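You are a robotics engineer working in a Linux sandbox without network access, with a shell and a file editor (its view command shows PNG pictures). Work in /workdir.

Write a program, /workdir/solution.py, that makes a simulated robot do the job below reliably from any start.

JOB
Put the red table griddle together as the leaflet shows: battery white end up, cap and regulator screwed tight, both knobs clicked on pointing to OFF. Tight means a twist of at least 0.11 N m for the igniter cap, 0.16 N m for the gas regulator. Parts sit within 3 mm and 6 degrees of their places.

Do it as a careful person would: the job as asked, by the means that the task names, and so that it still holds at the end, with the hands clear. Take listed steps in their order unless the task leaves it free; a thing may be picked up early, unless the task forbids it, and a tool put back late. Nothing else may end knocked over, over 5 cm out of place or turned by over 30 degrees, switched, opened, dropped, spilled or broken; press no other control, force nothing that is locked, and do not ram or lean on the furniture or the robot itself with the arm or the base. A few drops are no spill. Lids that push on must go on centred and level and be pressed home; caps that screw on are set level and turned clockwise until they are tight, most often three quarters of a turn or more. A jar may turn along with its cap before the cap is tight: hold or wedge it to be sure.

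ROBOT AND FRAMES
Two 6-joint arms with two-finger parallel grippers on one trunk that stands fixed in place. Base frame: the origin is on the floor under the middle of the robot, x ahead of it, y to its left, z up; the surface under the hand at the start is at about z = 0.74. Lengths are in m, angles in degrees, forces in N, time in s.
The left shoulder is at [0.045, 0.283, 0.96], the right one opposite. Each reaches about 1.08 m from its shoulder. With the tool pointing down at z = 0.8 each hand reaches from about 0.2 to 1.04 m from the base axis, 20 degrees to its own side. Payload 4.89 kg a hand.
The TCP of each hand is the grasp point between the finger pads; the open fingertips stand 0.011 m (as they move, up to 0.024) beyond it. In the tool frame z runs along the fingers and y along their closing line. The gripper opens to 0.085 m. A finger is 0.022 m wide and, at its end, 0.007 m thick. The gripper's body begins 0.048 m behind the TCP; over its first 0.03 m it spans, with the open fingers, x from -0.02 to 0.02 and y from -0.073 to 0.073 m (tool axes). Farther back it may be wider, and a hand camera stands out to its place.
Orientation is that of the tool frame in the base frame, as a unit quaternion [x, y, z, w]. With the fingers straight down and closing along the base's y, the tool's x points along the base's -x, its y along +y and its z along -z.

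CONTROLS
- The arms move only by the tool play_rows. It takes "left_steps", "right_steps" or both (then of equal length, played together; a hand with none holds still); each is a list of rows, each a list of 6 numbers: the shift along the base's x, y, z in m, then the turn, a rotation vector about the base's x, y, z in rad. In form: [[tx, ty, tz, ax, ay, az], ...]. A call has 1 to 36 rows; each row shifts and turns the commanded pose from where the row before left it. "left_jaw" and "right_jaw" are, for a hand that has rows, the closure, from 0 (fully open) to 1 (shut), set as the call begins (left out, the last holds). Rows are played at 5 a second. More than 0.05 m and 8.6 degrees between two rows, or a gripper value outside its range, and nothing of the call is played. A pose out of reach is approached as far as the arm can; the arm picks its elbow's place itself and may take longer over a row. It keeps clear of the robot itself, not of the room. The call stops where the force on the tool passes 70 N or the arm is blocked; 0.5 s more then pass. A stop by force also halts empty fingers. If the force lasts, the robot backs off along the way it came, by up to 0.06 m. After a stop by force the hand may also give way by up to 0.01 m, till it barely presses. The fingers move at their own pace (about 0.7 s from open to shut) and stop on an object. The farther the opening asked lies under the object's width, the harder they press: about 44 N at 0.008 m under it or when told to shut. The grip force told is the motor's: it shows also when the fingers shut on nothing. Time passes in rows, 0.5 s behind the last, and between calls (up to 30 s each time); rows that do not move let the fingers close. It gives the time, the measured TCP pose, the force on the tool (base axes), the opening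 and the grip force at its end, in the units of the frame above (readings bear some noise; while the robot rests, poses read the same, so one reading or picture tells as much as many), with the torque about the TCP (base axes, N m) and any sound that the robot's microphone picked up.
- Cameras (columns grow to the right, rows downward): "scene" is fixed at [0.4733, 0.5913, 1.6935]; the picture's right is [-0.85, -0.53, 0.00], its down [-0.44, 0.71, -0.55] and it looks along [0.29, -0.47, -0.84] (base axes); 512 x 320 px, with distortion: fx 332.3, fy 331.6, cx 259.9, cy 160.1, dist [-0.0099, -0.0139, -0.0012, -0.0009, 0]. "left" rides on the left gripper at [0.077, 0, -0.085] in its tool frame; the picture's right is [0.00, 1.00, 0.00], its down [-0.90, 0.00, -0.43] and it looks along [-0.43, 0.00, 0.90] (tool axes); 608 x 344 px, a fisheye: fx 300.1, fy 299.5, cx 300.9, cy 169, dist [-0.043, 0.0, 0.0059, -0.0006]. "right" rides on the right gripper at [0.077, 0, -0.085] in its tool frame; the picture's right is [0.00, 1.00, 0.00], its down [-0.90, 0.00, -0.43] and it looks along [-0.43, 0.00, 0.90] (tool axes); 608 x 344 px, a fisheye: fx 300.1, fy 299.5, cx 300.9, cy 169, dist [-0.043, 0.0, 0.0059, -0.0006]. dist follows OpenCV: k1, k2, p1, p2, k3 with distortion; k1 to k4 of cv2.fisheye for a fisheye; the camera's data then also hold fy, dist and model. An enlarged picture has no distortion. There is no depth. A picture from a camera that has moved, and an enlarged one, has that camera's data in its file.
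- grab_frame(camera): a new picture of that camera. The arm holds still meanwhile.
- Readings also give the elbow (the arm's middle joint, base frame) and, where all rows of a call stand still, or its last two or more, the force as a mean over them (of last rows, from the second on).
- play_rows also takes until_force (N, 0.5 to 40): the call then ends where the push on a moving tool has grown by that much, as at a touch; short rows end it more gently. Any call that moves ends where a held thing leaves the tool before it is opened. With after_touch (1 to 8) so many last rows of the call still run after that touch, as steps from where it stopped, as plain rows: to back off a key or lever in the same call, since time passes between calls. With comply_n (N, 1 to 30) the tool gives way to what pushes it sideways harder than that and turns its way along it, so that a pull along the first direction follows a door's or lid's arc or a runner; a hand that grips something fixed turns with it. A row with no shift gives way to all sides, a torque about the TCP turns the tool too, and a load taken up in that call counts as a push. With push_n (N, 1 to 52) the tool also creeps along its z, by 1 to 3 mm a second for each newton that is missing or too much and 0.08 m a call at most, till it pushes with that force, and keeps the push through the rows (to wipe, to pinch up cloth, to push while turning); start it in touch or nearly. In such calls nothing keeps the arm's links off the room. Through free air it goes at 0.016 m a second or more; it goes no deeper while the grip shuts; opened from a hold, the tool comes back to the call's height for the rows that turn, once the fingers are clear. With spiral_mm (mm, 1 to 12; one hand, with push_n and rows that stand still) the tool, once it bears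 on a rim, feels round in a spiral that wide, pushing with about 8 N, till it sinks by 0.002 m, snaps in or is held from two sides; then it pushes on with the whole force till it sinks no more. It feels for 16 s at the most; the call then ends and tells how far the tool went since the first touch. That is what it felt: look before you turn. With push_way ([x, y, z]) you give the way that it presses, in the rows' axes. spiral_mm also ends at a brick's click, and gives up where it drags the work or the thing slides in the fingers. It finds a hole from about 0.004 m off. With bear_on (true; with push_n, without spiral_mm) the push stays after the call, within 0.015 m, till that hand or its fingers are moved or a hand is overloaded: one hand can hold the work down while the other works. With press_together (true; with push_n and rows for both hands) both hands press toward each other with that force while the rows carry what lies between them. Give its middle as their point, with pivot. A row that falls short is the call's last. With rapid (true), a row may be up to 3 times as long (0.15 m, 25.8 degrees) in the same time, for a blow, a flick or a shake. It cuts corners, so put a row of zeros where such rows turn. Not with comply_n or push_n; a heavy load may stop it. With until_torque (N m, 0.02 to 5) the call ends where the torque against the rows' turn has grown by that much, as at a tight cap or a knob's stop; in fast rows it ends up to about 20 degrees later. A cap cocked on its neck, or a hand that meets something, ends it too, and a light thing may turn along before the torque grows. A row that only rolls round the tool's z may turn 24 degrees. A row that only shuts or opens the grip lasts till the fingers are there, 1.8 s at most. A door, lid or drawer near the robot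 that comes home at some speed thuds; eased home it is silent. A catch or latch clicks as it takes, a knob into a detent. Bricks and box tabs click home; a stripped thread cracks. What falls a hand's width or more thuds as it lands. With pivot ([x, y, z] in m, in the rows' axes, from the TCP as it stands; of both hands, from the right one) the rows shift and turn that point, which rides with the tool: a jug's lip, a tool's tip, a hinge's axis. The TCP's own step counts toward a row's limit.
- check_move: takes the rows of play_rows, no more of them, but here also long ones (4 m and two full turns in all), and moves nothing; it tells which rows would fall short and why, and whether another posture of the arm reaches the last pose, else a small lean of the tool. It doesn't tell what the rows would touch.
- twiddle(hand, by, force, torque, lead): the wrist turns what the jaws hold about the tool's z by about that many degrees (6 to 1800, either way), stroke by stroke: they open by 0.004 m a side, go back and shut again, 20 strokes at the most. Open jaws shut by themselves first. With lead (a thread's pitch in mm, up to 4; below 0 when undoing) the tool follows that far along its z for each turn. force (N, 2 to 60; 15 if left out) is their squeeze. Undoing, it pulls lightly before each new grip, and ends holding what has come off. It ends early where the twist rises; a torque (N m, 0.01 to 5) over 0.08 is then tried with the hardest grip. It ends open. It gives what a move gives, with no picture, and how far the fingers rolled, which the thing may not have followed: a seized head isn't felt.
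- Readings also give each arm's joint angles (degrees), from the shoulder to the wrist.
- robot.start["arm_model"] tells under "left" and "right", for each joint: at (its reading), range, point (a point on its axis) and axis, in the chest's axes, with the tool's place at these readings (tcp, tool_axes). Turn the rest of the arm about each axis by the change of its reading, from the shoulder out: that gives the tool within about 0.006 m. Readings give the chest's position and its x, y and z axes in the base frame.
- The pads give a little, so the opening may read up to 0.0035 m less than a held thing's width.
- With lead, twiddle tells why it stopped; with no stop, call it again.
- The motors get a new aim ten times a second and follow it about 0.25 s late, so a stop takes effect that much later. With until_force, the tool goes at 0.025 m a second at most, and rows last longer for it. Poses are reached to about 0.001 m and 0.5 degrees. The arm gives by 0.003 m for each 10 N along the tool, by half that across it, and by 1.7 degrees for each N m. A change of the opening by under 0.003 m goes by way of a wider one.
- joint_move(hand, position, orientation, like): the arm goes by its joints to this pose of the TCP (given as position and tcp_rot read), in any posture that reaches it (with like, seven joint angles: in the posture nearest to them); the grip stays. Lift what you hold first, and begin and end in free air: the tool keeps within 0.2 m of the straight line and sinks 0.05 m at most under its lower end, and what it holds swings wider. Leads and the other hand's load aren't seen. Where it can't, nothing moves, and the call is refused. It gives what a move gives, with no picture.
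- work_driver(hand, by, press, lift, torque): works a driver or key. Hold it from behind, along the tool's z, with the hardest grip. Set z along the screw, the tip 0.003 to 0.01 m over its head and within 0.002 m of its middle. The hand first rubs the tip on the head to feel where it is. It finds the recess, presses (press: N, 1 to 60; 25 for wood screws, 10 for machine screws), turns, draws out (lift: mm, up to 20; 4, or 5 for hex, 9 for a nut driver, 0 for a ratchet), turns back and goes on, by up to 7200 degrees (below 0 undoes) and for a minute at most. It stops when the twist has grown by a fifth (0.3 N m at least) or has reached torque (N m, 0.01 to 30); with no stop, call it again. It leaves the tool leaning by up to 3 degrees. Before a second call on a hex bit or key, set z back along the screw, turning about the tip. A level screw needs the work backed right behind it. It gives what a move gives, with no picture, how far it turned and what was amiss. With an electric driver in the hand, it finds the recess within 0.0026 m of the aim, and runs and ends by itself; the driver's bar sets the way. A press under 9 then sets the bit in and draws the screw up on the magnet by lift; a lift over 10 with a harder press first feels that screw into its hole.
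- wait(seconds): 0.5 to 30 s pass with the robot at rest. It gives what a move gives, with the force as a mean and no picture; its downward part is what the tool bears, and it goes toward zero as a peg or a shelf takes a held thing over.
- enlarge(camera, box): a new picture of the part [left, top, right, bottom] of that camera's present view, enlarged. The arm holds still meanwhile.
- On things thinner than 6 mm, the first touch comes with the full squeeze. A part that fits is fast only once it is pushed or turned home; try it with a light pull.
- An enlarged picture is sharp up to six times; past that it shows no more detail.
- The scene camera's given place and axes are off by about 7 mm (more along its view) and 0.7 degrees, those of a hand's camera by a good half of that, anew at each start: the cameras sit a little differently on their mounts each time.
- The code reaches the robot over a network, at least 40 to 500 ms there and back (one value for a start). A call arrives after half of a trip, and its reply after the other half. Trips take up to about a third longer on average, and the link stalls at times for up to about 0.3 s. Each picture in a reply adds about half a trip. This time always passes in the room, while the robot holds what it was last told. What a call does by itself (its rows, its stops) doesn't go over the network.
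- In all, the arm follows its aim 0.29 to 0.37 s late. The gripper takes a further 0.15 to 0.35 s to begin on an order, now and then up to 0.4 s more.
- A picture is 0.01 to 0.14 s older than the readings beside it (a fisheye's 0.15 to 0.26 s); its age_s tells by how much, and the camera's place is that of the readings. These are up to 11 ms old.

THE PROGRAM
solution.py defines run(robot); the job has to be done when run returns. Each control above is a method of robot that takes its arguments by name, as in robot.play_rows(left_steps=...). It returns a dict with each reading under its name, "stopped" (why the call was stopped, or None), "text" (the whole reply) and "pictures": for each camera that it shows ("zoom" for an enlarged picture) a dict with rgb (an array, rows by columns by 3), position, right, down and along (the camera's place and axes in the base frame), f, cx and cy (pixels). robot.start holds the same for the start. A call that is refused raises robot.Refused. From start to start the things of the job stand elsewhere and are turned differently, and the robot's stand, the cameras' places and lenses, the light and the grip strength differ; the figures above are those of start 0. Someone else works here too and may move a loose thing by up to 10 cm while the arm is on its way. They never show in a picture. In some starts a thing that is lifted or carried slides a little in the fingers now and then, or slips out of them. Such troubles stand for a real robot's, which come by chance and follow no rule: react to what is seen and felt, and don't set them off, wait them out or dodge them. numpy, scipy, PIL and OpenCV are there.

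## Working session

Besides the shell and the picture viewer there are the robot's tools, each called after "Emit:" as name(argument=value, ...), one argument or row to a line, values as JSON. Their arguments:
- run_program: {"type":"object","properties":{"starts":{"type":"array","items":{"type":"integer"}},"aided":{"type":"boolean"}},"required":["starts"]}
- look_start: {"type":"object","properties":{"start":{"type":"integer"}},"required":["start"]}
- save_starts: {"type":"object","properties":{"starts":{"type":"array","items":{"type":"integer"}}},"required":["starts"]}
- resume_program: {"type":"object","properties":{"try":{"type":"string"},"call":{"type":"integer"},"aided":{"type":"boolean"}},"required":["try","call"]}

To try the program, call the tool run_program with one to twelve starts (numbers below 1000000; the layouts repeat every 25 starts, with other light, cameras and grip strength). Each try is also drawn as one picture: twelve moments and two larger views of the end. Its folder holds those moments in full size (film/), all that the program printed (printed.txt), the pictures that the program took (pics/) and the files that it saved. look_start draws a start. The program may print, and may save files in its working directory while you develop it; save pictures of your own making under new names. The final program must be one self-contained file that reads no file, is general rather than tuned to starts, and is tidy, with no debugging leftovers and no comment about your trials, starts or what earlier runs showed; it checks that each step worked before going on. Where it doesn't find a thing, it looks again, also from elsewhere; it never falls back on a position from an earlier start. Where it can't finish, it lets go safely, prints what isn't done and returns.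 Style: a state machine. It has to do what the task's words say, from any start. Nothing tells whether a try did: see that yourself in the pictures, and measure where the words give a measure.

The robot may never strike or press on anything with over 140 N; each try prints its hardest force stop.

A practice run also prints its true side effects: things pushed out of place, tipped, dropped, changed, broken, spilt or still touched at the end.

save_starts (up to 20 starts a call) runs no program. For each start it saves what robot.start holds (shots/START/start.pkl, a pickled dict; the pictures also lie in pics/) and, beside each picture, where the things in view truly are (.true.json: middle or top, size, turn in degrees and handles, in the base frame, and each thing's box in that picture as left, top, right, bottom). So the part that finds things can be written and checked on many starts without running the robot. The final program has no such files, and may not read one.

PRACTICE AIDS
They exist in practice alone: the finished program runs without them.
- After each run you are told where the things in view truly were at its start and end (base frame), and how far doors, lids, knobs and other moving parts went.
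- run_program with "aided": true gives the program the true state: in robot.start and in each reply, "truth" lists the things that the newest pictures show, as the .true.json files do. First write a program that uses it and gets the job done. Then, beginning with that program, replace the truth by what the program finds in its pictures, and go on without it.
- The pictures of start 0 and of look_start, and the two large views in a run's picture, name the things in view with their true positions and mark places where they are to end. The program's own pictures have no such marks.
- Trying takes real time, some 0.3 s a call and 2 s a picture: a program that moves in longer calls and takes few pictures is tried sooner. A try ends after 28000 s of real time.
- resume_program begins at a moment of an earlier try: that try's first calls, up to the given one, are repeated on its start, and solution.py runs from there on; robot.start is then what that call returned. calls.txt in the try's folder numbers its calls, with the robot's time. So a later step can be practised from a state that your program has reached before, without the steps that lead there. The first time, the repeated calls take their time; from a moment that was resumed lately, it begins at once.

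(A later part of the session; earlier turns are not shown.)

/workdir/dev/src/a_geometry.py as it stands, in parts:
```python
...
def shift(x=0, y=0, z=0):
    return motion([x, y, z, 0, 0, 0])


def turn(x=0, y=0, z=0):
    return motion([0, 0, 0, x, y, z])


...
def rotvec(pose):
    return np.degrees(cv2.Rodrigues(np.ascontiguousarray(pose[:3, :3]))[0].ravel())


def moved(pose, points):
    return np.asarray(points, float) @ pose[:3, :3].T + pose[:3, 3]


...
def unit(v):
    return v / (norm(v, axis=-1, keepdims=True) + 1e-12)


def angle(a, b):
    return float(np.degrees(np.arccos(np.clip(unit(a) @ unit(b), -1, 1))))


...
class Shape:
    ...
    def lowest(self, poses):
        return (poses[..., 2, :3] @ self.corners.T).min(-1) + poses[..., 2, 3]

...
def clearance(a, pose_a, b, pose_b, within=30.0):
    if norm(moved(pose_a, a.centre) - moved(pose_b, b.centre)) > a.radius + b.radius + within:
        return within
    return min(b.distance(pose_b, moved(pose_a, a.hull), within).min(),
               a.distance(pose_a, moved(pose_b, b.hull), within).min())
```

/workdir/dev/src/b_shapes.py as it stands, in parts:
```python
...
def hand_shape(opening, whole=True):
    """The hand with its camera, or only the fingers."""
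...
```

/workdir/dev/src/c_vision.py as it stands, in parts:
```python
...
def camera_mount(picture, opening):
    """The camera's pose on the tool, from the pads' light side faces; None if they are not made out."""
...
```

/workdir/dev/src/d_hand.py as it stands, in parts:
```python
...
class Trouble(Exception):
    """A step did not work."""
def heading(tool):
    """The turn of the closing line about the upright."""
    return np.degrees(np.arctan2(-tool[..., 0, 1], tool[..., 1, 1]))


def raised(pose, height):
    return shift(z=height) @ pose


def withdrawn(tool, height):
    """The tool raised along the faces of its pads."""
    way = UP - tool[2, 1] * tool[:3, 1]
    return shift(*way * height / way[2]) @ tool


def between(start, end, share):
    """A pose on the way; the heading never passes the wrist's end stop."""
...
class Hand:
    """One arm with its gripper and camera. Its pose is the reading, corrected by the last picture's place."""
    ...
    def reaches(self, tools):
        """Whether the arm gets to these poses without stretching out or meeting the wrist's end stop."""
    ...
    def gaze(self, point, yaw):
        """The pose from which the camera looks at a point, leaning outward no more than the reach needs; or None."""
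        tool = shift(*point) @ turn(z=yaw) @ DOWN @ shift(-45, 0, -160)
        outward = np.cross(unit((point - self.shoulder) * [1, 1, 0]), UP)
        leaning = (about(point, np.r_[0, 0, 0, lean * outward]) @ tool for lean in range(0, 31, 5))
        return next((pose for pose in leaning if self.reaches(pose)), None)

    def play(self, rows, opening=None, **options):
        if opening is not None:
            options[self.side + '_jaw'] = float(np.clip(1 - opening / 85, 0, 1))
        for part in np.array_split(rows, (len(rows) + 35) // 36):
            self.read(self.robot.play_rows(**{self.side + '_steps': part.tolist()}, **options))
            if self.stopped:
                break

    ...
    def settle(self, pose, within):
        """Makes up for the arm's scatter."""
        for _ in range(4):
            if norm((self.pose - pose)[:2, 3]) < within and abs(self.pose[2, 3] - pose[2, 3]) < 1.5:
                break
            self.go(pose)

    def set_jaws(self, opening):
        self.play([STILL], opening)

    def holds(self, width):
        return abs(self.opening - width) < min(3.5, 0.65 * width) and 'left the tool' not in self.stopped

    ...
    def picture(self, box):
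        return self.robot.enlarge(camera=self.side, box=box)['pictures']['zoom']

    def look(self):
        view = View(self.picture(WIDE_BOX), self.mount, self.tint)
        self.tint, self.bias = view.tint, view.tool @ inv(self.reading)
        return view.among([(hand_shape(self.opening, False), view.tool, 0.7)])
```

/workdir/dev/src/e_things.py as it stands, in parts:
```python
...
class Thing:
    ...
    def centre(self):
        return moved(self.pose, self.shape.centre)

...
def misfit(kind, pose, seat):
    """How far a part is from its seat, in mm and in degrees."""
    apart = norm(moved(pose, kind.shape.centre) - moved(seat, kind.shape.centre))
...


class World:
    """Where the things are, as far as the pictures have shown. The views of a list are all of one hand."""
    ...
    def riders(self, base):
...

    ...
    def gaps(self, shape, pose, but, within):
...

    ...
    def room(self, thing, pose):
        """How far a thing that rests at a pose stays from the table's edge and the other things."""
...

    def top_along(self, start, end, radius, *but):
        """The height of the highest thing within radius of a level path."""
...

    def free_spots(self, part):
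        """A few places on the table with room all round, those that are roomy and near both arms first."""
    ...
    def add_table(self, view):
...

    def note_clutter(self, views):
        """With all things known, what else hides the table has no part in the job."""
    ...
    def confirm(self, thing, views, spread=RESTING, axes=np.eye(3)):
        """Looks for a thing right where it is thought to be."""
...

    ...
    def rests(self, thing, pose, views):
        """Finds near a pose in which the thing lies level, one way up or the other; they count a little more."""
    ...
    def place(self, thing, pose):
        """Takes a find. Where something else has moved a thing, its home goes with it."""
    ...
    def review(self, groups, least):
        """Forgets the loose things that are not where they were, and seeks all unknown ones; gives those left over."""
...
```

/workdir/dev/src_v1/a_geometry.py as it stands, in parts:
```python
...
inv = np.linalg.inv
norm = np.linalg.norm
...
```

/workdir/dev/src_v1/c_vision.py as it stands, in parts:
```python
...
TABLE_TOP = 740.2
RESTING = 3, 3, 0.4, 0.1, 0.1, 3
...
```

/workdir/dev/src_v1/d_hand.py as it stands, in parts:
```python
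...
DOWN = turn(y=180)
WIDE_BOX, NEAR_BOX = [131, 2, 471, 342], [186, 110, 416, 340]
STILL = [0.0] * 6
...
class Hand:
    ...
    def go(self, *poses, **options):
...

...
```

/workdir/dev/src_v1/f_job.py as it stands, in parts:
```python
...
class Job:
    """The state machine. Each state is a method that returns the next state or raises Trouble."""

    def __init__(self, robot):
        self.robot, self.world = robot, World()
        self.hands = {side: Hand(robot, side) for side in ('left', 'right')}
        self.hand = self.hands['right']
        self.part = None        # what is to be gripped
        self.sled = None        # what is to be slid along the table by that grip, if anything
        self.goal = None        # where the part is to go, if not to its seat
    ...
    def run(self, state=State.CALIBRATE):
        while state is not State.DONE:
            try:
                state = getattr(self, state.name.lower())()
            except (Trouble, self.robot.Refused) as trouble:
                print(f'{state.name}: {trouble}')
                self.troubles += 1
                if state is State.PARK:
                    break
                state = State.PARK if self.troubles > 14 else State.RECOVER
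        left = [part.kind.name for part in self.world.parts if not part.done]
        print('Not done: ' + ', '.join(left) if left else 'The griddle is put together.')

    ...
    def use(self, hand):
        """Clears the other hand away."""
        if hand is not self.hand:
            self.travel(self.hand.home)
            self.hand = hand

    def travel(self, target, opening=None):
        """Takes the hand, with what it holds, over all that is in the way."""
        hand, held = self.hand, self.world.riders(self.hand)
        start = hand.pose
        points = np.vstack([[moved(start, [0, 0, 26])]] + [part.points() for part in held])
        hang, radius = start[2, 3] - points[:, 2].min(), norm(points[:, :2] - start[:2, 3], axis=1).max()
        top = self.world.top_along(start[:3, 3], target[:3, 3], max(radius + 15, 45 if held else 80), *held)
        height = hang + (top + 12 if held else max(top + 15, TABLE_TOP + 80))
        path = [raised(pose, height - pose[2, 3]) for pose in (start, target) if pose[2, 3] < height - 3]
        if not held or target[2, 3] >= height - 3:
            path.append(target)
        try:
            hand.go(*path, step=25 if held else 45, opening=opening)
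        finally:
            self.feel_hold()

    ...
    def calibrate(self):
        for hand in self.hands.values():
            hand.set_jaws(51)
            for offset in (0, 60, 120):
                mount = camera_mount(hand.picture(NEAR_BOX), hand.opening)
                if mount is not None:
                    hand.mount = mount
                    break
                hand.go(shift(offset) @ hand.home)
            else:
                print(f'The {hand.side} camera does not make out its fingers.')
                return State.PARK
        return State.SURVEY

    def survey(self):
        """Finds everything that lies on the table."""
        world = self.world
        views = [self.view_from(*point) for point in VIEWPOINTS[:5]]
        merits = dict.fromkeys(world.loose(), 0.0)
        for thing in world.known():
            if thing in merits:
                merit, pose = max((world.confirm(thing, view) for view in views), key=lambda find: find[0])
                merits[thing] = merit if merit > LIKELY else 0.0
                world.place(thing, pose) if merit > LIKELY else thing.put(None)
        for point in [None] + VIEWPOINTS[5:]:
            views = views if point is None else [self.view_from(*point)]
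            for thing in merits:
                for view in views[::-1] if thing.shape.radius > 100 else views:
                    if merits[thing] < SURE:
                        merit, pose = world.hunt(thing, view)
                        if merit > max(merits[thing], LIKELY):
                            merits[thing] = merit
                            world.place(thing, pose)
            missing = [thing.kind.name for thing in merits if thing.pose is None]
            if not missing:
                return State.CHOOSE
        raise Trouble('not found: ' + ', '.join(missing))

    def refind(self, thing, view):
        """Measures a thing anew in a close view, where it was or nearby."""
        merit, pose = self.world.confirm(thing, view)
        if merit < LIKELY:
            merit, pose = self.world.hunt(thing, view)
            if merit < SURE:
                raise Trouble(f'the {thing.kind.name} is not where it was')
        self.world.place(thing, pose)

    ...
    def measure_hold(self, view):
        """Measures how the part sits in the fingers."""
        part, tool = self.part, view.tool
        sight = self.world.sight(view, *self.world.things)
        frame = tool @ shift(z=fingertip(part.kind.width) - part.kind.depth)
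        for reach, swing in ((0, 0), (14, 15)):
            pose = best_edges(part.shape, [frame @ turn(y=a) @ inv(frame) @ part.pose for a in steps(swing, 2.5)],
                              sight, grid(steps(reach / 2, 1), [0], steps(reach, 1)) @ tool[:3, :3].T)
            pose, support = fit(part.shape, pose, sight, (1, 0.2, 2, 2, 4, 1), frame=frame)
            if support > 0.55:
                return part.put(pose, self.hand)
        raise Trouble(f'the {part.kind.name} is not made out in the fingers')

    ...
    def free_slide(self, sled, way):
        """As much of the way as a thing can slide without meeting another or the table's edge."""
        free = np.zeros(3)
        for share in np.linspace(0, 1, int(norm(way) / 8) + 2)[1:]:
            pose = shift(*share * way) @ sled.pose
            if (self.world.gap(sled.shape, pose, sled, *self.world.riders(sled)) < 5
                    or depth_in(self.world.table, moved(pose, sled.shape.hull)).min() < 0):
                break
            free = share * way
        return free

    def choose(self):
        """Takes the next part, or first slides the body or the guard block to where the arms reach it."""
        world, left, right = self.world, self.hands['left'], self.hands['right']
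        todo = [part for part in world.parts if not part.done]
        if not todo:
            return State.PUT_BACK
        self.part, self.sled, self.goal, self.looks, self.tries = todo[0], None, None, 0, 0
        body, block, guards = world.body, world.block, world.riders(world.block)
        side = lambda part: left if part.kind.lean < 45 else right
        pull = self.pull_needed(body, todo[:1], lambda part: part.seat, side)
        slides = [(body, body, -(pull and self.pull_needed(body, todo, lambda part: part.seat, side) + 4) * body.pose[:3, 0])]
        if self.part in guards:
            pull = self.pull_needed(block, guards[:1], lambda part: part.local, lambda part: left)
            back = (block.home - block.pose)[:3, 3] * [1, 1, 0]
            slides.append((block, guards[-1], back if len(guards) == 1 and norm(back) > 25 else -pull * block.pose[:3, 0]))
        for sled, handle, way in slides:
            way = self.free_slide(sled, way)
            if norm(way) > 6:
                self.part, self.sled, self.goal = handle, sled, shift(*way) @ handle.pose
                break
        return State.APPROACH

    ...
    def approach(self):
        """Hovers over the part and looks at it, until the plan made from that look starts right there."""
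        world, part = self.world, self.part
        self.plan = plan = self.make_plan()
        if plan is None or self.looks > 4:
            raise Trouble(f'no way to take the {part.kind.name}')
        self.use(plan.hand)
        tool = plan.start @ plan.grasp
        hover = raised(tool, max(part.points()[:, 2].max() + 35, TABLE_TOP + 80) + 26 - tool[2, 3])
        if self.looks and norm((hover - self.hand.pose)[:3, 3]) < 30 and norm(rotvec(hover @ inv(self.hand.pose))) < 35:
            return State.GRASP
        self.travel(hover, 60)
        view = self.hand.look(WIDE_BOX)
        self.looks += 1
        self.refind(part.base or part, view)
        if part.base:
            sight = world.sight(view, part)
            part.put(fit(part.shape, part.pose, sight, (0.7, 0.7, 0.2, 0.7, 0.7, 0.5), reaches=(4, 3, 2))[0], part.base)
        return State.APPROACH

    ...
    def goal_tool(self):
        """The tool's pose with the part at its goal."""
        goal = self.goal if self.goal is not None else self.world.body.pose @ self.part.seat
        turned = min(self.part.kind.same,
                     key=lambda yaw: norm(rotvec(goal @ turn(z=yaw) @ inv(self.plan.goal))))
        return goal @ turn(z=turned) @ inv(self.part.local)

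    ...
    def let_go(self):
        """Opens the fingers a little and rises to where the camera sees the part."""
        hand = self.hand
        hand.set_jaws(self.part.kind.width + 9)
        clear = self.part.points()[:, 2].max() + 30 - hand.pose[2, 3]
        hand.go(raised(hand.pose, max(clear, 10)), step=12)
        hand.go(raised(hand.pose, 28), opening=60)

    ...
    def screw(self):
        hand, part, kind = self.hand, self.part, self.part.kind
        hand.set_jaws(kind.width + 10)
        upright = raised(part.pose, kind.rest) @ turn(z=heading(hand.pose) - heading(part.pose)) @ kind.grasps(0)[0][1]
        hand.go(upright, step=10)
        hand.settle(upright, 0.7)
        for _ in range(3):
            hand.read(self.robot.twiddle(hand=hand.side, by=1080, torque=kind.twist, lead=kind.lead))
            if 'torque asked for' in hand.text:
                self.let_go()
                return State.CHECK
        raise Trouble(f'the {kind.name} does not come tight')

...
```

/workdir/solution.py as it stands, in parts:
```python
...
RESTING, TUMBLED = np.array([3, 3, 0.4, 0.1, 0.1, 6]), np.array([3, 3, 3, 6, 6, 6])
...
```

```bash
cd /workdir/dev; cat > /tmp/f_plans.py <<'E'


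# ---------------------------------------------------------------- choosing a hold

CARRY_HEIGHT = TABLE_TOP + 100
MEETING = np.array([700, 0, TABLE_TOP + 200])
Purpose = enum.Enum('Purpose', 'SEAT STAGE PASS SLIDE')


@dataclass
class Stance:
    """A hand holding the part at one of its poses."""
    hand: Hand
    hold: Hold
    pose: np.ndarray
    cost: float = 0.0
    spare: float = 20.0     # how much wider than the part the jaws may be

    @property
    def tool(self):
        return self.pose @ self.hold.tool


@dataclass
class Plan:
    purpose: Purpose
    pick: Stance
    put: Stance
    then: 'Plan' = None     # how the other hand goes on


def stances(hand, hold, poses, lean=47, slope=12, lift=True):
    """Those of the part's poses at which a hand reaches it with this hold, the least awkward first."""
    tools = poses @ hold.tool
    leans, slopes = np.degrees([np.arccos(np.clip(-tools[:, 2, 2], -1, 1)), np.arcsin(np.abs(tools[:, 2, 1]).clip(0, 1))])
    good = (leans < lean + 1) & (slopes < slope)
    if not good.any():
        return []
    tops = tools.copy()
    tops[:, 2, 3] += np.maximum(CARRY_HEIGHT - poses[:, 2, 3], 30) if lift else 50
    good &= hand.reaches(tools) & hand.reaches(tops)
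    costs = leans / 16 + slopes / 8 + np.abs(heading(tools) + 15 * hand.sign) / 60
    return [Stance(hand, hold, poses[i], costs[i]) for i in np.argsort(costs) if good[i]]


def handy(hand, kind, pose):
    """Whether a hand reaches a part at a pose with a plain hold and little lean."""
    lean, poses = 0 if kind.lead else min(15, kind.lean / 1.5), pose @ np.array(kind.same)
    return any(stances(hand, hold, poses, lean, 1) for hold in kind.plain_holds)


def meeting(giver, first, second):
    """The part's pose between the arms at which two tools on it lean alike, each toward its own side."""
    up, left = -unit(first[:3, 2] + second[:3, 2]), giver.sign * unit(second[:3, 2] - first[:3, 2])
    pose = shift(*MEETING)
    pose[:3, :3] = [np.cross(left, up), left, up]
    return pose @ shift(*-(first + second)[:3, 3] / 2)


class Planner:
    """Finds the next move for a part that lies at a pose."""

    def __init__(self, world, hands, part, pose, lift=True):
        self.world, self.hands, self.part, self.kind, self.lift = world, hands, part, part.kind, lift
        poses = pose @ np.array(self.kind.same)
        picks = (stances(hand, hold, poses, slope=48, lift=lift) for hand in hands for hold in self.kind.holds)
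        self.picks = [options for options in picks if options]
        for stance in itertools.chain(*self.picks):
            stance.cost += stance.hold.cost + 2 * (stance.hand.sign * (pose[1, 3] - 40) < 0)
        self.pick = lru_cache(None)(lambda index: self.clearest(self.picks[index], (20, 14, 9, 6)))

    def clearest(self, options, spares, fits=lambda pose: True):
        """The best of the stances in which the hand is clear of everything, or None."""
        best = None
        for stance in options:
            hold = stance.hold
            if best and best.cost <= stance.cost:
                break
            if self.world.gap(hand_shape(hold.width, False), stance.tool, self.part) < 0.8 or not fits(stance.pose):
                continue
            for spare in (10, 7) if hold.flat else spares:
                shape, cost = hand_shape(hold.width + spare), stance.cost + max(spares[0] - spare, 0) / 8
                if (not best or cost < best.cost) and shape.lowest(stance.tool) > TABLE_TOP + 0.8:
                    gap = min(self.world.gaps(shape, stance.tool, [self.part], 5))
                    if gap > 0.8 and (not best or cost + (5 - gap) / 2 < best.cost):
                        best = replace(stance, cost=cost + (5 - gap) / 2, spare=spare)
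        return best

    def move(self, purpose, goals, lean=47, fits=lambda pose: True):
        """The best way for one hand to take the part to one of the poses goals(hold), or None."""
        options, best, least = [], None, np.inf
        for index, (first, *_) in enumerate(self.picks):
            poses = np.reshape(goals(first.hold), (-1, 4, 4))
            puts = stances(first.hand, first.hold, poses, lean, lift=self.lift)
            if puts:
                options.append((first.cost + puts[0].cost, index, puts))
        for bound, index, puts in sorted(options):
            pick = bound < least and self.pick(index)
            put = pick and pick.cost + puts[0].cost < least and self.clearest(puts, (9,), fits)
            if put and pick.cost + put.cost < least:
                best, least = Plan(purpose, pick, put), pick.cost + put.cost
        return best

    def seats(self):
        return self.world.seat(self.part) @ np.array(self.kind.same)

    def seat(self):
        seats = self.seats()
        return self.move(Purpose.SEAT, lambda hold: seats, self.kind.lean)

    def stage(self, upright, go_on):
        """A move to a free spot on the table from which go_on finds the way."""
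        for spot in self.world.free_spots(self.part):
            turns = shift(*spot, TABLE_TOP) @ np.array(ROUND)[:, None]
            plan = self.move(Purpose.STAGE, lambda hold: turns @ self.kind.rests(hold, upright),
                             fits=lambda pose: self.world.room(self.part, pose) > 12)
            if plan and go_on(Planner(self.world, self.hands, self.part, plan.put.pose)):
                return plan
        return None

    def hand_over(self):
        """A way in which one hand picks up a long part and the other takes it over and seats it."""
        plans = []
        for giver, taker in itertools.permutations(self.hands * (self.part.shape.radius > 60), 2):
            order = sorted((options[0].cost, index) for index, options in enumerate(self.picks)
                           if options[0].hand is giver)
            picks = itertools.islice(filter(None, (self.pick(index) for _, index in order)), 12)
            puts = filter(None, (stances(taker, hold, self.seats(), self.kind.lean) for hold in self.kind.holds))
            puts = sorted(puts, key=lambda options: options[0].cost + options[0].hold.cost)
            puts = list(itertools.islice(filter(None, (self.clearest(options, (9,)) for options in puts)), 24))
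            for pick, put, same in itertools.product(picks, puts, self.kind.same):
                first, second = pick.hold.tool, same @ put.hold.tool
                if 40 < angle(first[:3, 2], second[:3, 2]) < 125:
                    pose = meeting(giver, first, second)
                    give, take = Stance(giver, pick.hold, pose), Stance(taker, put.hold, pose @ same)
                    if giver.reaches(give.tool) and taker.reaches(take.tool):
                        plans.append(Plan(Purpose.PASS, pick, give, Plan(Purpose.SEAT, take, put)))
        plans.sort(key=lambda plan: plan.pick.cost + plan.then.put.cost + plan.then.put.hold.cost)
        return next((plan for plan in plans if self.apart(plan.put, plan.then.pick)), None)

    @staticmethod
    def apart(give, take):
        first, second = (hand_shape(stance.hold.width + stance.spare) for stance in (give, take))
        return all(clearance(first, give.tool, second, take.tool @ shift(z=-back), 10) > 7 for back in (0, 20, 40))

    def short_way(self):
        return self.seat() or self.stage(True, Planner.seat) or self.hand_over()

    def any_way(self):
        return self.short_way() or self.stage(False, Planner.short_way)
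E
cat > /tmp/g_job.py <<'E'


# ---------------------------------------------------------------- the job

# Where the hands look from, as (side, x, y, heading): the first round always, the others while something is missing.
SURVEY_ROUNDS = [
    [('right', 840, -240, 0), ('right', 700, -220, 0), ('left', 840, 400, 0), ('left', 700, 420, 0), ('left', 720, 100, 0)],
    [('left', 850, 100, 0), ('left', 800, 280, 70), ('left', 800, 500, -70),
     ('right', 800, -100, -70), ('right', 820, -280, 70), ('right', 720, 20, 0)],
    [('right', 680, -300, -90), ('right', 680, -60, 90), ('left', 680, 180, -90), ('left', 680, 580, 90),
     ('left', 880, 580, 0)]]

State = enum.Enum('State', 'CALIBRATE SURVEY CHOOSE APPROACH GRASP SLIDE CARRY AIM HAND_OVER SEAT CLICK SCREW '
                           'RELEASE CHECK RECOVER LOOK_AROUND PARK DONE')


class Job:
    """The state machine. Each state is a method that returns the next state or raises Trouble."""

    def __init__(self, robot):
        self.robot, self.world = robot, World()
        self.hands = {side: Hand(robot, side) for side in ('left', 'right')}
        self.hand = self.hands['right']
        self.part = None        # what is to be gripped
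        self.sled = None        # what is to be slid along the table by that grip, if anything
        self.way = None         # how far that is to slide
        self.plan = None
        self.taken_at = None    # the tool's pose as it took the part off something
        self.focus = None       # where to look first after a trouble
        self.looks = self.tries = self.troubles = 0

    def run(self, state=State.CALIBRATE):
        while state is not State.DONE:
            try:
                state = getattr(self, state.name.lower())()
            except (Trouble, self.robot.Refused) as trouble:
                print(f'{state.name}: {trouble}')
                self.troubles += 1
                state = State.DONE if state is State.PARK else State.PARK if self.troubles > 20 else State.RECOVER
        left = [part.kind.name for part in self.world.parts if not part.done]
        print('Not done: ' + ', '.join(left) if left else 'The griddle is put together.')

    # ---- moving about

    def use(self, hand):
        """Clears the other hand away."""
        if hand is not self.hand:
            self.travel(self.hand.home)
            self.hand = hand

    def travel(self, target, opening=None):
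        """Takes the hand, with what it holds, over all that is in the way."""
        hand, held = self.hand, self.world.riders(self.hand)
        start = hand.pose
        points = np.vstack([hand_shape(round(width)).hull for width in (hand.opening, opening or hand.opening)]
                           + [moved(part.local, part.shape.hull) for part in held])
        points = np.vstack([points @ between(start, target, share)[:3, :3].T for share in (0, 0.33, 0.67, 1)])
        hang = -points[:, 2].min()
        radius = norm(points[points[:, 2] < 55 - hang, :2], axis=1).max()
        top = self.world.top_along(start[:3, 3], target[:3, 3], radius + 15, *held)
        height = hang + (top + 12 if held else max(top + 20, TABLE_TOP + 80))
        path = [raised(pose, height - pose[2, 3]) for pose in (start, target) if pose[2, 3] < height - 3]
        if not held or target[2, 3] >= height - 3:
            path.append(target)
        hand.go(*path, step=25 if held else 45, opening=opening)

    def feel_hold(self):
        if not self.hand.holds(self.plan.pick.hold.width):
            raise Trouble(f'the {self.part.kind.name} is not in the fingers as it should be')

    # ---- finding things

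    def calibrate(self):
        for hand in self.hands.values():
            hand.set_jaws(51)
            for offset in (0, 60, 120):
                mount = camera_mount(hand.picture(NEAR_BOX), hand.opening)
                if mount is not None:
                    hand.mount = mount
                    break
                hand.go(shift(offset) @ hand.home)
            else:
                print(f'The {hand.side} camera does not make out its fingers.')
                return State.PARK
        return State.SURVEY

    def survey(self):
        """Finds everything that lies on the table."""
        world, views = self.world, {side: [] for side in self.hands}
        for viewpoints, least in zip(SURVEY_ROUNDS, (0.76, 0.7, LIKELY)):
            for side, x, y, yaw in viewpoints:
                self.use(self.hands[side])
                self.travel(shift(x, y, TABLE_TOP + 270) @ turn(z=yaw) @ DOWN, 85)
                views[side].append(self.hand.look())
                world.add_table(views[side][-1])
            missing = world.review(views.values(), least)
            if not missing:
                if not world.surveyed:
                    world.note_clutter(views['left'] + views['right'])
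                return State.CHOOSE
        print('Not found: ' + ', '.join(thing.kind.name for thing in missing))
        return State.PARK

    def gaze_at(self, point):
        """Views of a place on the table from up to three sides."""
        point, yaws = np.r_[point[:2], TABLE_TOP], (-100, 0, 100) if heading(self.hand.pose) < 0 else (100, 0, -100)
        poses = {hand: [pose for yaw in yaws if (pose := hand.gaze(point, yaw)) is not None]
                 for hand in self.hands.values()}
        self.use(max(poses, key=lambda hand: (len(poses[hand]), hand.sign * (point[1] - 40) + 200 * (hand is self.hand))))
        views = []
        for pose in poses[self.hand]:
            self.travel(pose, 85)
            views.append(self.hand.look())
        return views

    def look_around(self):
        """Looks closely where something has gone wrong."""
        views = self.gaze_at(self.focus)
        return State.CHOOSE if views and not self.world.review([views], 0.7) else State.SURVEY

    def refind(self, thing, views):
        """Measures a thing anew where it is thought to be."""
        base = thing.base
        if base:
            self.refind(base, views)
        merit, pose = self.world.confirm(thing, views, RIDING if base else RESTING)
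        if merit < (FAINT if base else LIKELY):
            self.focus = thing.centre
            if base:
                thing.put(None)
            raise Trouble(f'the {thing.kind.name} is not where it was')
        pose = pointed(thing.kind, pose, views)
        thing.put(pose, base) if base else self.world.place(thing, pose)

    # ---- deciding

    def pull_needed(self, sled, parts, place):
        """How far a thing has to come along its own axis till the parts' places on it are handy."""
        hands = [self.hands['left' if part.pose[1, 3] > 40 else 'right'] for part in parts]
        for pull in range(0, 130, 5):
            if all(handy(hand, part.kind, sled.pose @ shift(-pull) @ place(part)) for hand, part in zip(hands, parts)):
                return pull and pull + 5
        return 0

    def free_slide(self, sled, way):
        """As much of the way as a thing can slide without meeting another or the table's edge."""
        free = np.zeros(3)
        for share in np.linspace(0, 1, int(norm(way) / 8) + 2)[1:]:
            if self.world.room(sled, shift(*share * way) @ sled.pose) < 3:
                break
            free = share * way
        return free

    def slides(self, todo):
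        """The slides that are due before the next part, each as (what slides, what is gripped, the way)."""
        body, block, guards = self.world.body, self.world.block, self.world.riders(self.world.block)
        if self.pull_needed(body, todo[:1], attrgetter('seat')):
            pull = max(self.pull_needed(body, [part], attrgetter('seat')) for part in todo)
            yield body, body, -(pull + 4) * body.pose[:3, 0]
        if todo[0] in guards:
            back = (block.home - block.pose)[:3, 3] * [1, 1, 0]
            if len(guards) == 1 and norm(back) > 25:
                yield block, guards[0], back
            elif len(guards) > 1:
                yield block, guards[-1], -self.pull_needed(block, guards[:1], attrgetter('local')) * block.pose[:3, 0]

    def choose(self):
        """Takes the next part, or first slides the body or the guard block to where the arms reach it."""
        todo = [part for part in self.world.parts if not part.done]
        if not todo or todo[0].attempts >= 10:
            return State.PARK
        todo[0].attempts += 1
        self.part, self.sled, self.looks, self.tries = todo[0], None, 0, 0
        for sled, handle, way in self.slides(todo) if todo[0].attempts < 5 else ():
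            way = self.free_slide(sled, way)
            if norm(way) > 6:
                self.part, self.sled, self.way = handle, sled, way
                break
        return State.APPROACH

    # ---- taking a part

    def approach(self):
        """Hovers over the part and looks at it, until the plan made from that look starts right there."""
        part, self.focus = self.part, self.part.centre
        planner = Planner(self.world, list(self.hands.values()), part, part.pose, lift=not self.sled)
        if self.sled:
            goals = shift(*self.way) @ part.pose @ np.array(part.kind.same)
            self.plan = planner.move(Purpose.SLIDE, lambda hold: goals, part.kind.lean)
        else:
            self.plan = planner.any_way()
        if self.plan is None or self.looks > 4:
            raise Trouble(f'no way to take the {part.kind.name}')
        self.use(self.plan.pick.hand)
        tool = self.plan.pick.tool
        hover = withdrawn(tool, max(part.points()[:, 2].max() + 35, TABLE_TOP + 80) + 26 - tool[2, 3])
        if self.looks and norm((hover - self.hand.pose)[:3, 3]) < 30 and norm(rotvec(hover @ inv(self.hand.pose))) < 35:
            return State.GRASP
        self.travel(hover, 60)
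        self.looks += 1
        self.refind(part, [self.hand.look()])
        return State.APPROACH

    def grasp(self):
        """Comes down round the part, makes sure that it is still there, and shuts the fingers."""
        hand, part, pick = self.hand, self.part, self.plan.pick
        tool = withdrawn(pick.tool, 3 * pick.hold.flat)
        hand.go(withdrawn(tool, hand.pose[2, 3] - tool[2, 3]), opening=pick.hold.width + pick.spare)
        if not hand.move(tool, step=5, until_force=6) and hand.pose[2, 3] > tool[2, 3] + 3:
            raise Trouble(f'the fingers met something on their way to the {part.kind.name}')
        merit, pose = self.world.confirm(part, [hand.look()], RIDING if part.base else RESTING)
        if merit < FAINT and part.attempts < 4 or merit > LIKELY and norm((pose - part.pose)[:2, 3]) > 7:
            raise Trouble(f'the {part.kind.name} is not between the fingers')
        hand.settle(tool, 1.3)
        if pick.hold.flat:
            hand.move(tool @ shift(z=12), step=2, until_force=3)
        hand.set_jaws(0)
        if not self.sled:
            self.take(hand, pick)
            self.taken_at = hand.pose
        self.feel_hold()
        return State.SLIDE if self.sled else State.CARRY

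    def take(self, hand, stance):
        """Notes the part as held; the pads have centred it and turned it to their faces."""
        off = inv(hand.pose) @ stance.tool
        self.part.put(hand.pose @ shift(off[0, 3], 0, off[2, 3]) @ inv(stance.hold.tool), hand)

    def slide(self):
        hand, sled, start = self.hand, self.sled, self.hand.pose
        hand.move(shift(*self.way) @ start, step=5, until_force=35)
        sled.put(shift(*(hand.pose - start)[:2, 3]) @ sled.pose)
        self.let_go()
        self.refind(sled, [hand.look()])
        return State.CHOOSE

    # ---- putting it in its place

    def goal_tool(self):
        """The tool's pose with the part at its goal."""
        goal = self.plan.put.pose
        if self.plan.purpose is Purpose.SEAT:
            seats = self.world.seat(self.part) @ np.array(self.part.kind.same)
            goal = seats[norm(seats - goal, axis=1)[:, :3].sum(1).argmin()]
        return goal @ inv(self.part.local)

    def carry(self):
        over = {Purpose.SEAT: self.part.kind.entry + 15, Purpose.STAGE: 15, Purpose.PASS: 0}
        self.travel(raised(self.goal_tool(), over[self.plan.purpose]))
        self.feel_hold()
        return State.AIM

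    def aim(self):
        """Measures how the part sits in the fingers and, in the same picture, where its seat is."""
        hand, part, world, views = self.hand, self.part, self.world, [self.hand.look()]
        if self.plan.purpose is Purpose.SEAT:
            self.refind(world.body, views)
        merit, pose = world.confirm(part, views, PINCHED, hand.pose[:3, :3])
        if merit < FAINT:
            raise Trouble(f'the {part.kind.name} is not made out in the fingers')
        part.put(pointed(part.kind, pose, views), hand)
        if self.plan.purpose is Purpose.PASS:
            return State.HAND_OVER
        tool = raised(self.goal_tool(), part.kind.rest * (self.plan.purpose is Purpose.SEAT))
        if world.gap(hand_shape(self.plan.put.hold.width), tool, part) < -2.5:
            raise Trouble(f'the {part.kind.name} has slid too far in the fingers')
        return State.SEAT

    def hand_over(self):
        """The other hand comes from its side and grips the part; only then does this one let go."""
        giver, plan = self.hand, self.plan
        take = replace(plan.then.pick, pose=self.part.pose @ inv(plan.put.pose) @ plan.then.pick.pose)
        taker, ready = take.hand, take.tool @ shift(z=-80)
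        taker.go(ready, opening=take.hold.width + take.spare)
        if taker.move(take.tool, step=5, until_force=5):
            taker.settle(take.tool, 1.3)
            taker.set_jaws(0)
        if not taker.holds(take.hold.width):
            taker.set_jaws(take.hold.width + take.spare)
            taker.go(ready, taker.home, step=25)
            giver.set_jaws(0)
            raise Trouble(f'the {taker.side} hand did not get hold of the {self.part.kind.name}')
        giver.set_jaws(plan.put.hold.width + plan.put.spare)
        self.take(taker, take)
        self.plan, self.taken_at = plan.then, None
        try:
            giver.go(giver.pose @ shift(z=-80), giver.home, step=25)
        finally:
            self.hand = taker
        return State.CARRY

    def seat(self):
        """Lowers the part onto its seat or the table; where it bears too high, it feels round for the way in."""
        hand, kind, goal = self.hand, self.part.kind, self.goal_tool()
        seating = self.plan.purpose is Purpose.SEAT
        entry, rest = (kind.entry, kind.rest) if seating else (2, 0)
        hand.go(raised(goal, max(hand.pose[2, 3] - goal[2, 3], entry + 4)), step=25)
        if hand.move(raised(goal, entry + 3), step=5, until_force=6):
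            hand.settle(raised(goal, entry + 3), 0.45 if seating else 3)
            hand.move(raised(goal, rest - (0 if seating and kind is BATTERY else 3)), step=2, until_force=4)
        self.feel_hold()
        if seating and rest + 2 < hand.pose[2, 3] - goal[2, 3] < entry + 2:
            hand.play([STILL] * 4, push_n=kind.click or 8, spiral_mm=3, push_way=[0, 0, -1])
        height = hand.pose[2, 3] - goal[2, 3]
        if height < (rest + kind.slop if seating else 6):
            return State.CLICK if seating and kind.click else State.RELEASE
        self.tries += 1
        hand.go(raised(hand.pose, entry + 15 - min(height, entry)), step=10)
        self.feel_hold()
        if self.tries > 3:
            raise Trouble(f'the {kind.name} does not go down onto its place')
        return State.AIM

    def click(self):
        """Pushes the part home, and tries it with a light pull."""
        hand, kind = self.hand, self.part.kind
        for push in (kind.click, 1.3 * kind.click, 1.6 * kind.click):
            hand.play([STILL] * 10, push_n=push, push_way=[0, 0, -1])
            if not hand.move(raised(hand.pose, 16), step=1, until_force=3):
                return State.RELEASE
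        raise Trouble(f'the {kind.name} does not click on')

    def let_go(self):
        """Opens the fingers a little and rises to where the camera sees the part."""
        hand = self.hand
        hand.set_jaws(hand.opening + 10)
        clear = self.part.points()[:, 2].max() + 30 - hand.pose[2, 3]
        hand.go(raised(hand.pose, max(clear, 10)), step=12)
        hand.go(raised(hand.pose, 28), opening=60)

    def release(self):
        part, world, self.focus = self.part, self.world, self.part.centre
        if self.plan.purpose is Purpose.STAGE:
            world.place(part, self.plan.put.pose)
            self.let_go()
            return State.CHOOSE
        part.put(world.seat(part), world.body)
        if part.kind.lead:
            return State.SCREW
        self.let_go()
        return State.CHECK

    def screw(self):
        """Grips the part upright and screws it on. One that binds within two turns is undone and set again."""
        hand, part, kind = self.hand, self.part, self.part.kind
        hold = kind.plain_holds[0]
        hand.set_jaws(hold.width + 10)
        upright = raised(part.pose, kind.rest) @ turn(z=heading(hand.pose) - heading(part.pose)) @ hold.tool
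        hand.go(upright, step=10)
        hand.settle(upright, 0.7)
        rolled = 0.0
        while rolled < 2500:
            rolled += max(hand.screw(1080, torque=kind.twist, lead=kind.lead), 10)
            if 'torque asked for' in hand.text:
                break
        if rolled < 720:
            hand.screw(-rolled - 360, lead=-kind.lead)
        self.let_go()
        if not 720 <= rolled < 2500:
            part.put(raised(part.pose, kind.rest))
            raise Trouble(f'the {kind.name} does not run onto its thread')
        return State.CHECK

    def check(self):
        """Looks whether the part sits in its place; in doubt, from three sides."""
        part, world = self.part, self.world
        for spread in (RIDING, TUMBLED):
            views = [self.hand.look()] if spread is RIDING else self.gaze_at(part.centre)
            self.refind(world.body, views)
            merit, pose = world.confirm(part, views, spread)
            apart, askew = misfit(part.kind, pointed(part.kind, pose, views), world.seat(part))
            if merit > LIKELY and apart < 2.8 and askew < 5.5:
                part.done = True
                return State.CHOOSE
        part.put(pose if merit > LIKELY else None)
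        raise Trouble(f'the {part.kind.name} does not sit in its place')

    # ---- troubles and the end

    def set_down(self):
        """Frees the hand: what it still holds goes back to where it was taken, or onto a free spot."""
        hand, world = self.hand, self.world
        for part in world.riders(hand):
            self.focus = part.centre
            if hand.opening < 1 or 'left the tool' in hand.stopped:
                part.put(None)
                continue
            tools = [self.taken_at] if self.taken_at is not None else [
                shift(*spot - part.centre[:2], TABLE_TOP - part.shape.lowest(part.pose)) @ hand.pose
                for spot in world.free_spots(part)]
            tool = next((tool for tool in tools if hand.reaches(tool)), None)
            if tool is not None and norm((tool - hand.pose)[:3, 3]) > 5 and self.troubles < 22:
                self.travel(raised(tool, 25))
            hand.move(raised(hand.pose, TABLE_TOP - 5 - part.shape.lowest(part.pose)), step=3, until_force=4)
            self.focus = part.centre
            part.put(part.pose)
        hand.set_jaws(hand.opening + 10)
        hand.go(withdrawn(hand.pose, max(0, TABLE_TOP + 130 - hand.pose[2, 3])), step=15)

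    def recover(self):
        self.set_down()
        if self.part and self.part.base is self.world.body and not self.part.done:
            return State.SCREW if self.part.kind.lead else State.CHECK
        return State.LOOK_AROUND if self.world.surveyed else State.SURVEY

    def park(self):
        self.set_down()
        self.travel(self.hand.home)
        return State.DONE


def run(robot):
    Job(robot).run()
E
sleep 200; cat t8a.txt t8b.txt
```

```text
25 1796 [1072.  -25.  740.]
0 battery 0.85 0.85 [-1.  3. -5.] up [-0.01  0.07  1.  ] 13s
1 igniter cap 0.82 0.82 [-1.  1. -4.] up [-0.04  0.01 -1.  ] 20s
2 knob 0.63 0.66 [-1.  1.  0.] up [ 0. -0.  1.] 25s
3 short guard 0.69 0.73 [ -26. -144.  -11.] up [ 0.07 -0.02  1.  ] 21s
4 short guard 0.77 0.77 [  30. -240.   21.] up [ 1.  0. -0.] 14s
5 drip cup 0.88 0.88 [ 0.  1. -3.] up [-0.01  0.04  1.  ] 13s
6 cooking plate 0.71 0.71 [ 0. -1. -1.] up [-0.05 -0.27  0.96] 48s
27 1689 [1074. -127.  740.]
7 burner tube 0.77 0.79 [ 0. -0.  2.] up [ 0.02 -0.94 -0.33] 22s
8 battery 0.75 0.75 [2. 1. 2.] up [ 0.01 -0.01  1.  ] 21s
9 igniter cap 0.86 0.86 [1. 1. 3.] up [0. 0. 1.] 22s
10 long guard 0.93 0.93 [0. 0. 2.] up [ 0.88 -0.    0.48] 15s
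11 short guard 0.69 0.83 [-123.  265.  -17.] up [ 0.4   0.01 -0.92] 28s
12 drip cup 0.82 0.82 [ 0. -0.  3.] up [ 1.   -0.02  0.05] 22s
29 1694 [ 990. -210.  740.]
13 burner tube 0.74 0.74 [ 0. -2. -1.] up [ 0.08  0.99 -0.15] 46s
14 battery 0.98 0.98 [ 1. -1.  0.] up [0.92 0.39 0.02] 22s
15 knob 1.01 1.01 [ 1. -1.  0.] up [ 0. -0. -1.] 16s
33 1763 [ 580. -154.  740.]
32 burner tube 0.80 0.80 [ 1. -1. -1.] up [-0.   -0.01  1.  ] 29s
33 burner tube 0.55 0.62 [-20. 228.  79.] up [-0.83  0.56  0.08] 16s
34 battery 0.99 0.99 [ 1. -1.  0.] up [ 1. -0. -0.] 14s
35 gas regulator 0.90 0.90 [ 0. -0.  1.] up [0.31 0.95 0.06] 15s
36 knob 0.83 0.83 [ 1. -1. -1.] up [ 0.01 -0.03  1.  ] 16s
37 long guard 0.81 0.81 [-119. -200.   11.] up [-0.84  0.4  -0.36] 11s
38 drip cup 0.89 0.89 [ 1. -1.  1.] up [0.02 1.   0.04] 13s
39 cooking plate 0.81 0.81 [-1.  0. -1.] up [ 0.02 -0.31  0.95] 31s
34 1884 [ 579. -254.  740.]
40 burner tube 0.88 0.88 [1. 1. 0.] up [-0. -0.  1.] 17s
41 battery 0.93 0.93 [ 1.  1. -1.] up [ 0.84  0.54 -0.03] 11s
42 igniter cap 0.98 0.98 [1. 0. 0.] up [-0. -0.  1.] 17s
43 knob 0.83 0.83 [ 1. -0. -1.] up [ 0.02 -0.01  1.  ] 19s
44 knob 0.58 0.80 [  -5. -102.    7.] up [ 0.58 -0.82 -0.  ] 18s
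45 long guard 0.88 0.88 [-1. -2.  3.] up [-0.84  0.   -0.54] 18s
46 short guard 0.87 0.87 [-150.  205.   35.] up [ 0.44 -0.22  0.87] 17s
47 short guard 0.96 0.96 [-1. -1. -1.] up [-1. -0.  0.] 12s
48 drip cup 0.85 0.85 [ 0. -2.  8.] up [ 0.17 -0.07 -0.98] 24s
35 1737 [1072. -111.  740.]
49 burner tube 0.92 0.92 [ 1. -0.  0.] up [0. 0. 1.] 33s
50 battery 0.81 0.81 [ 2. -0. -0.] up [ 0. -0.  1.] 22s
51 gas regulator 0.97 0.97 [ 2. -1.  0.] up [0. 0. 1.] 16s
```

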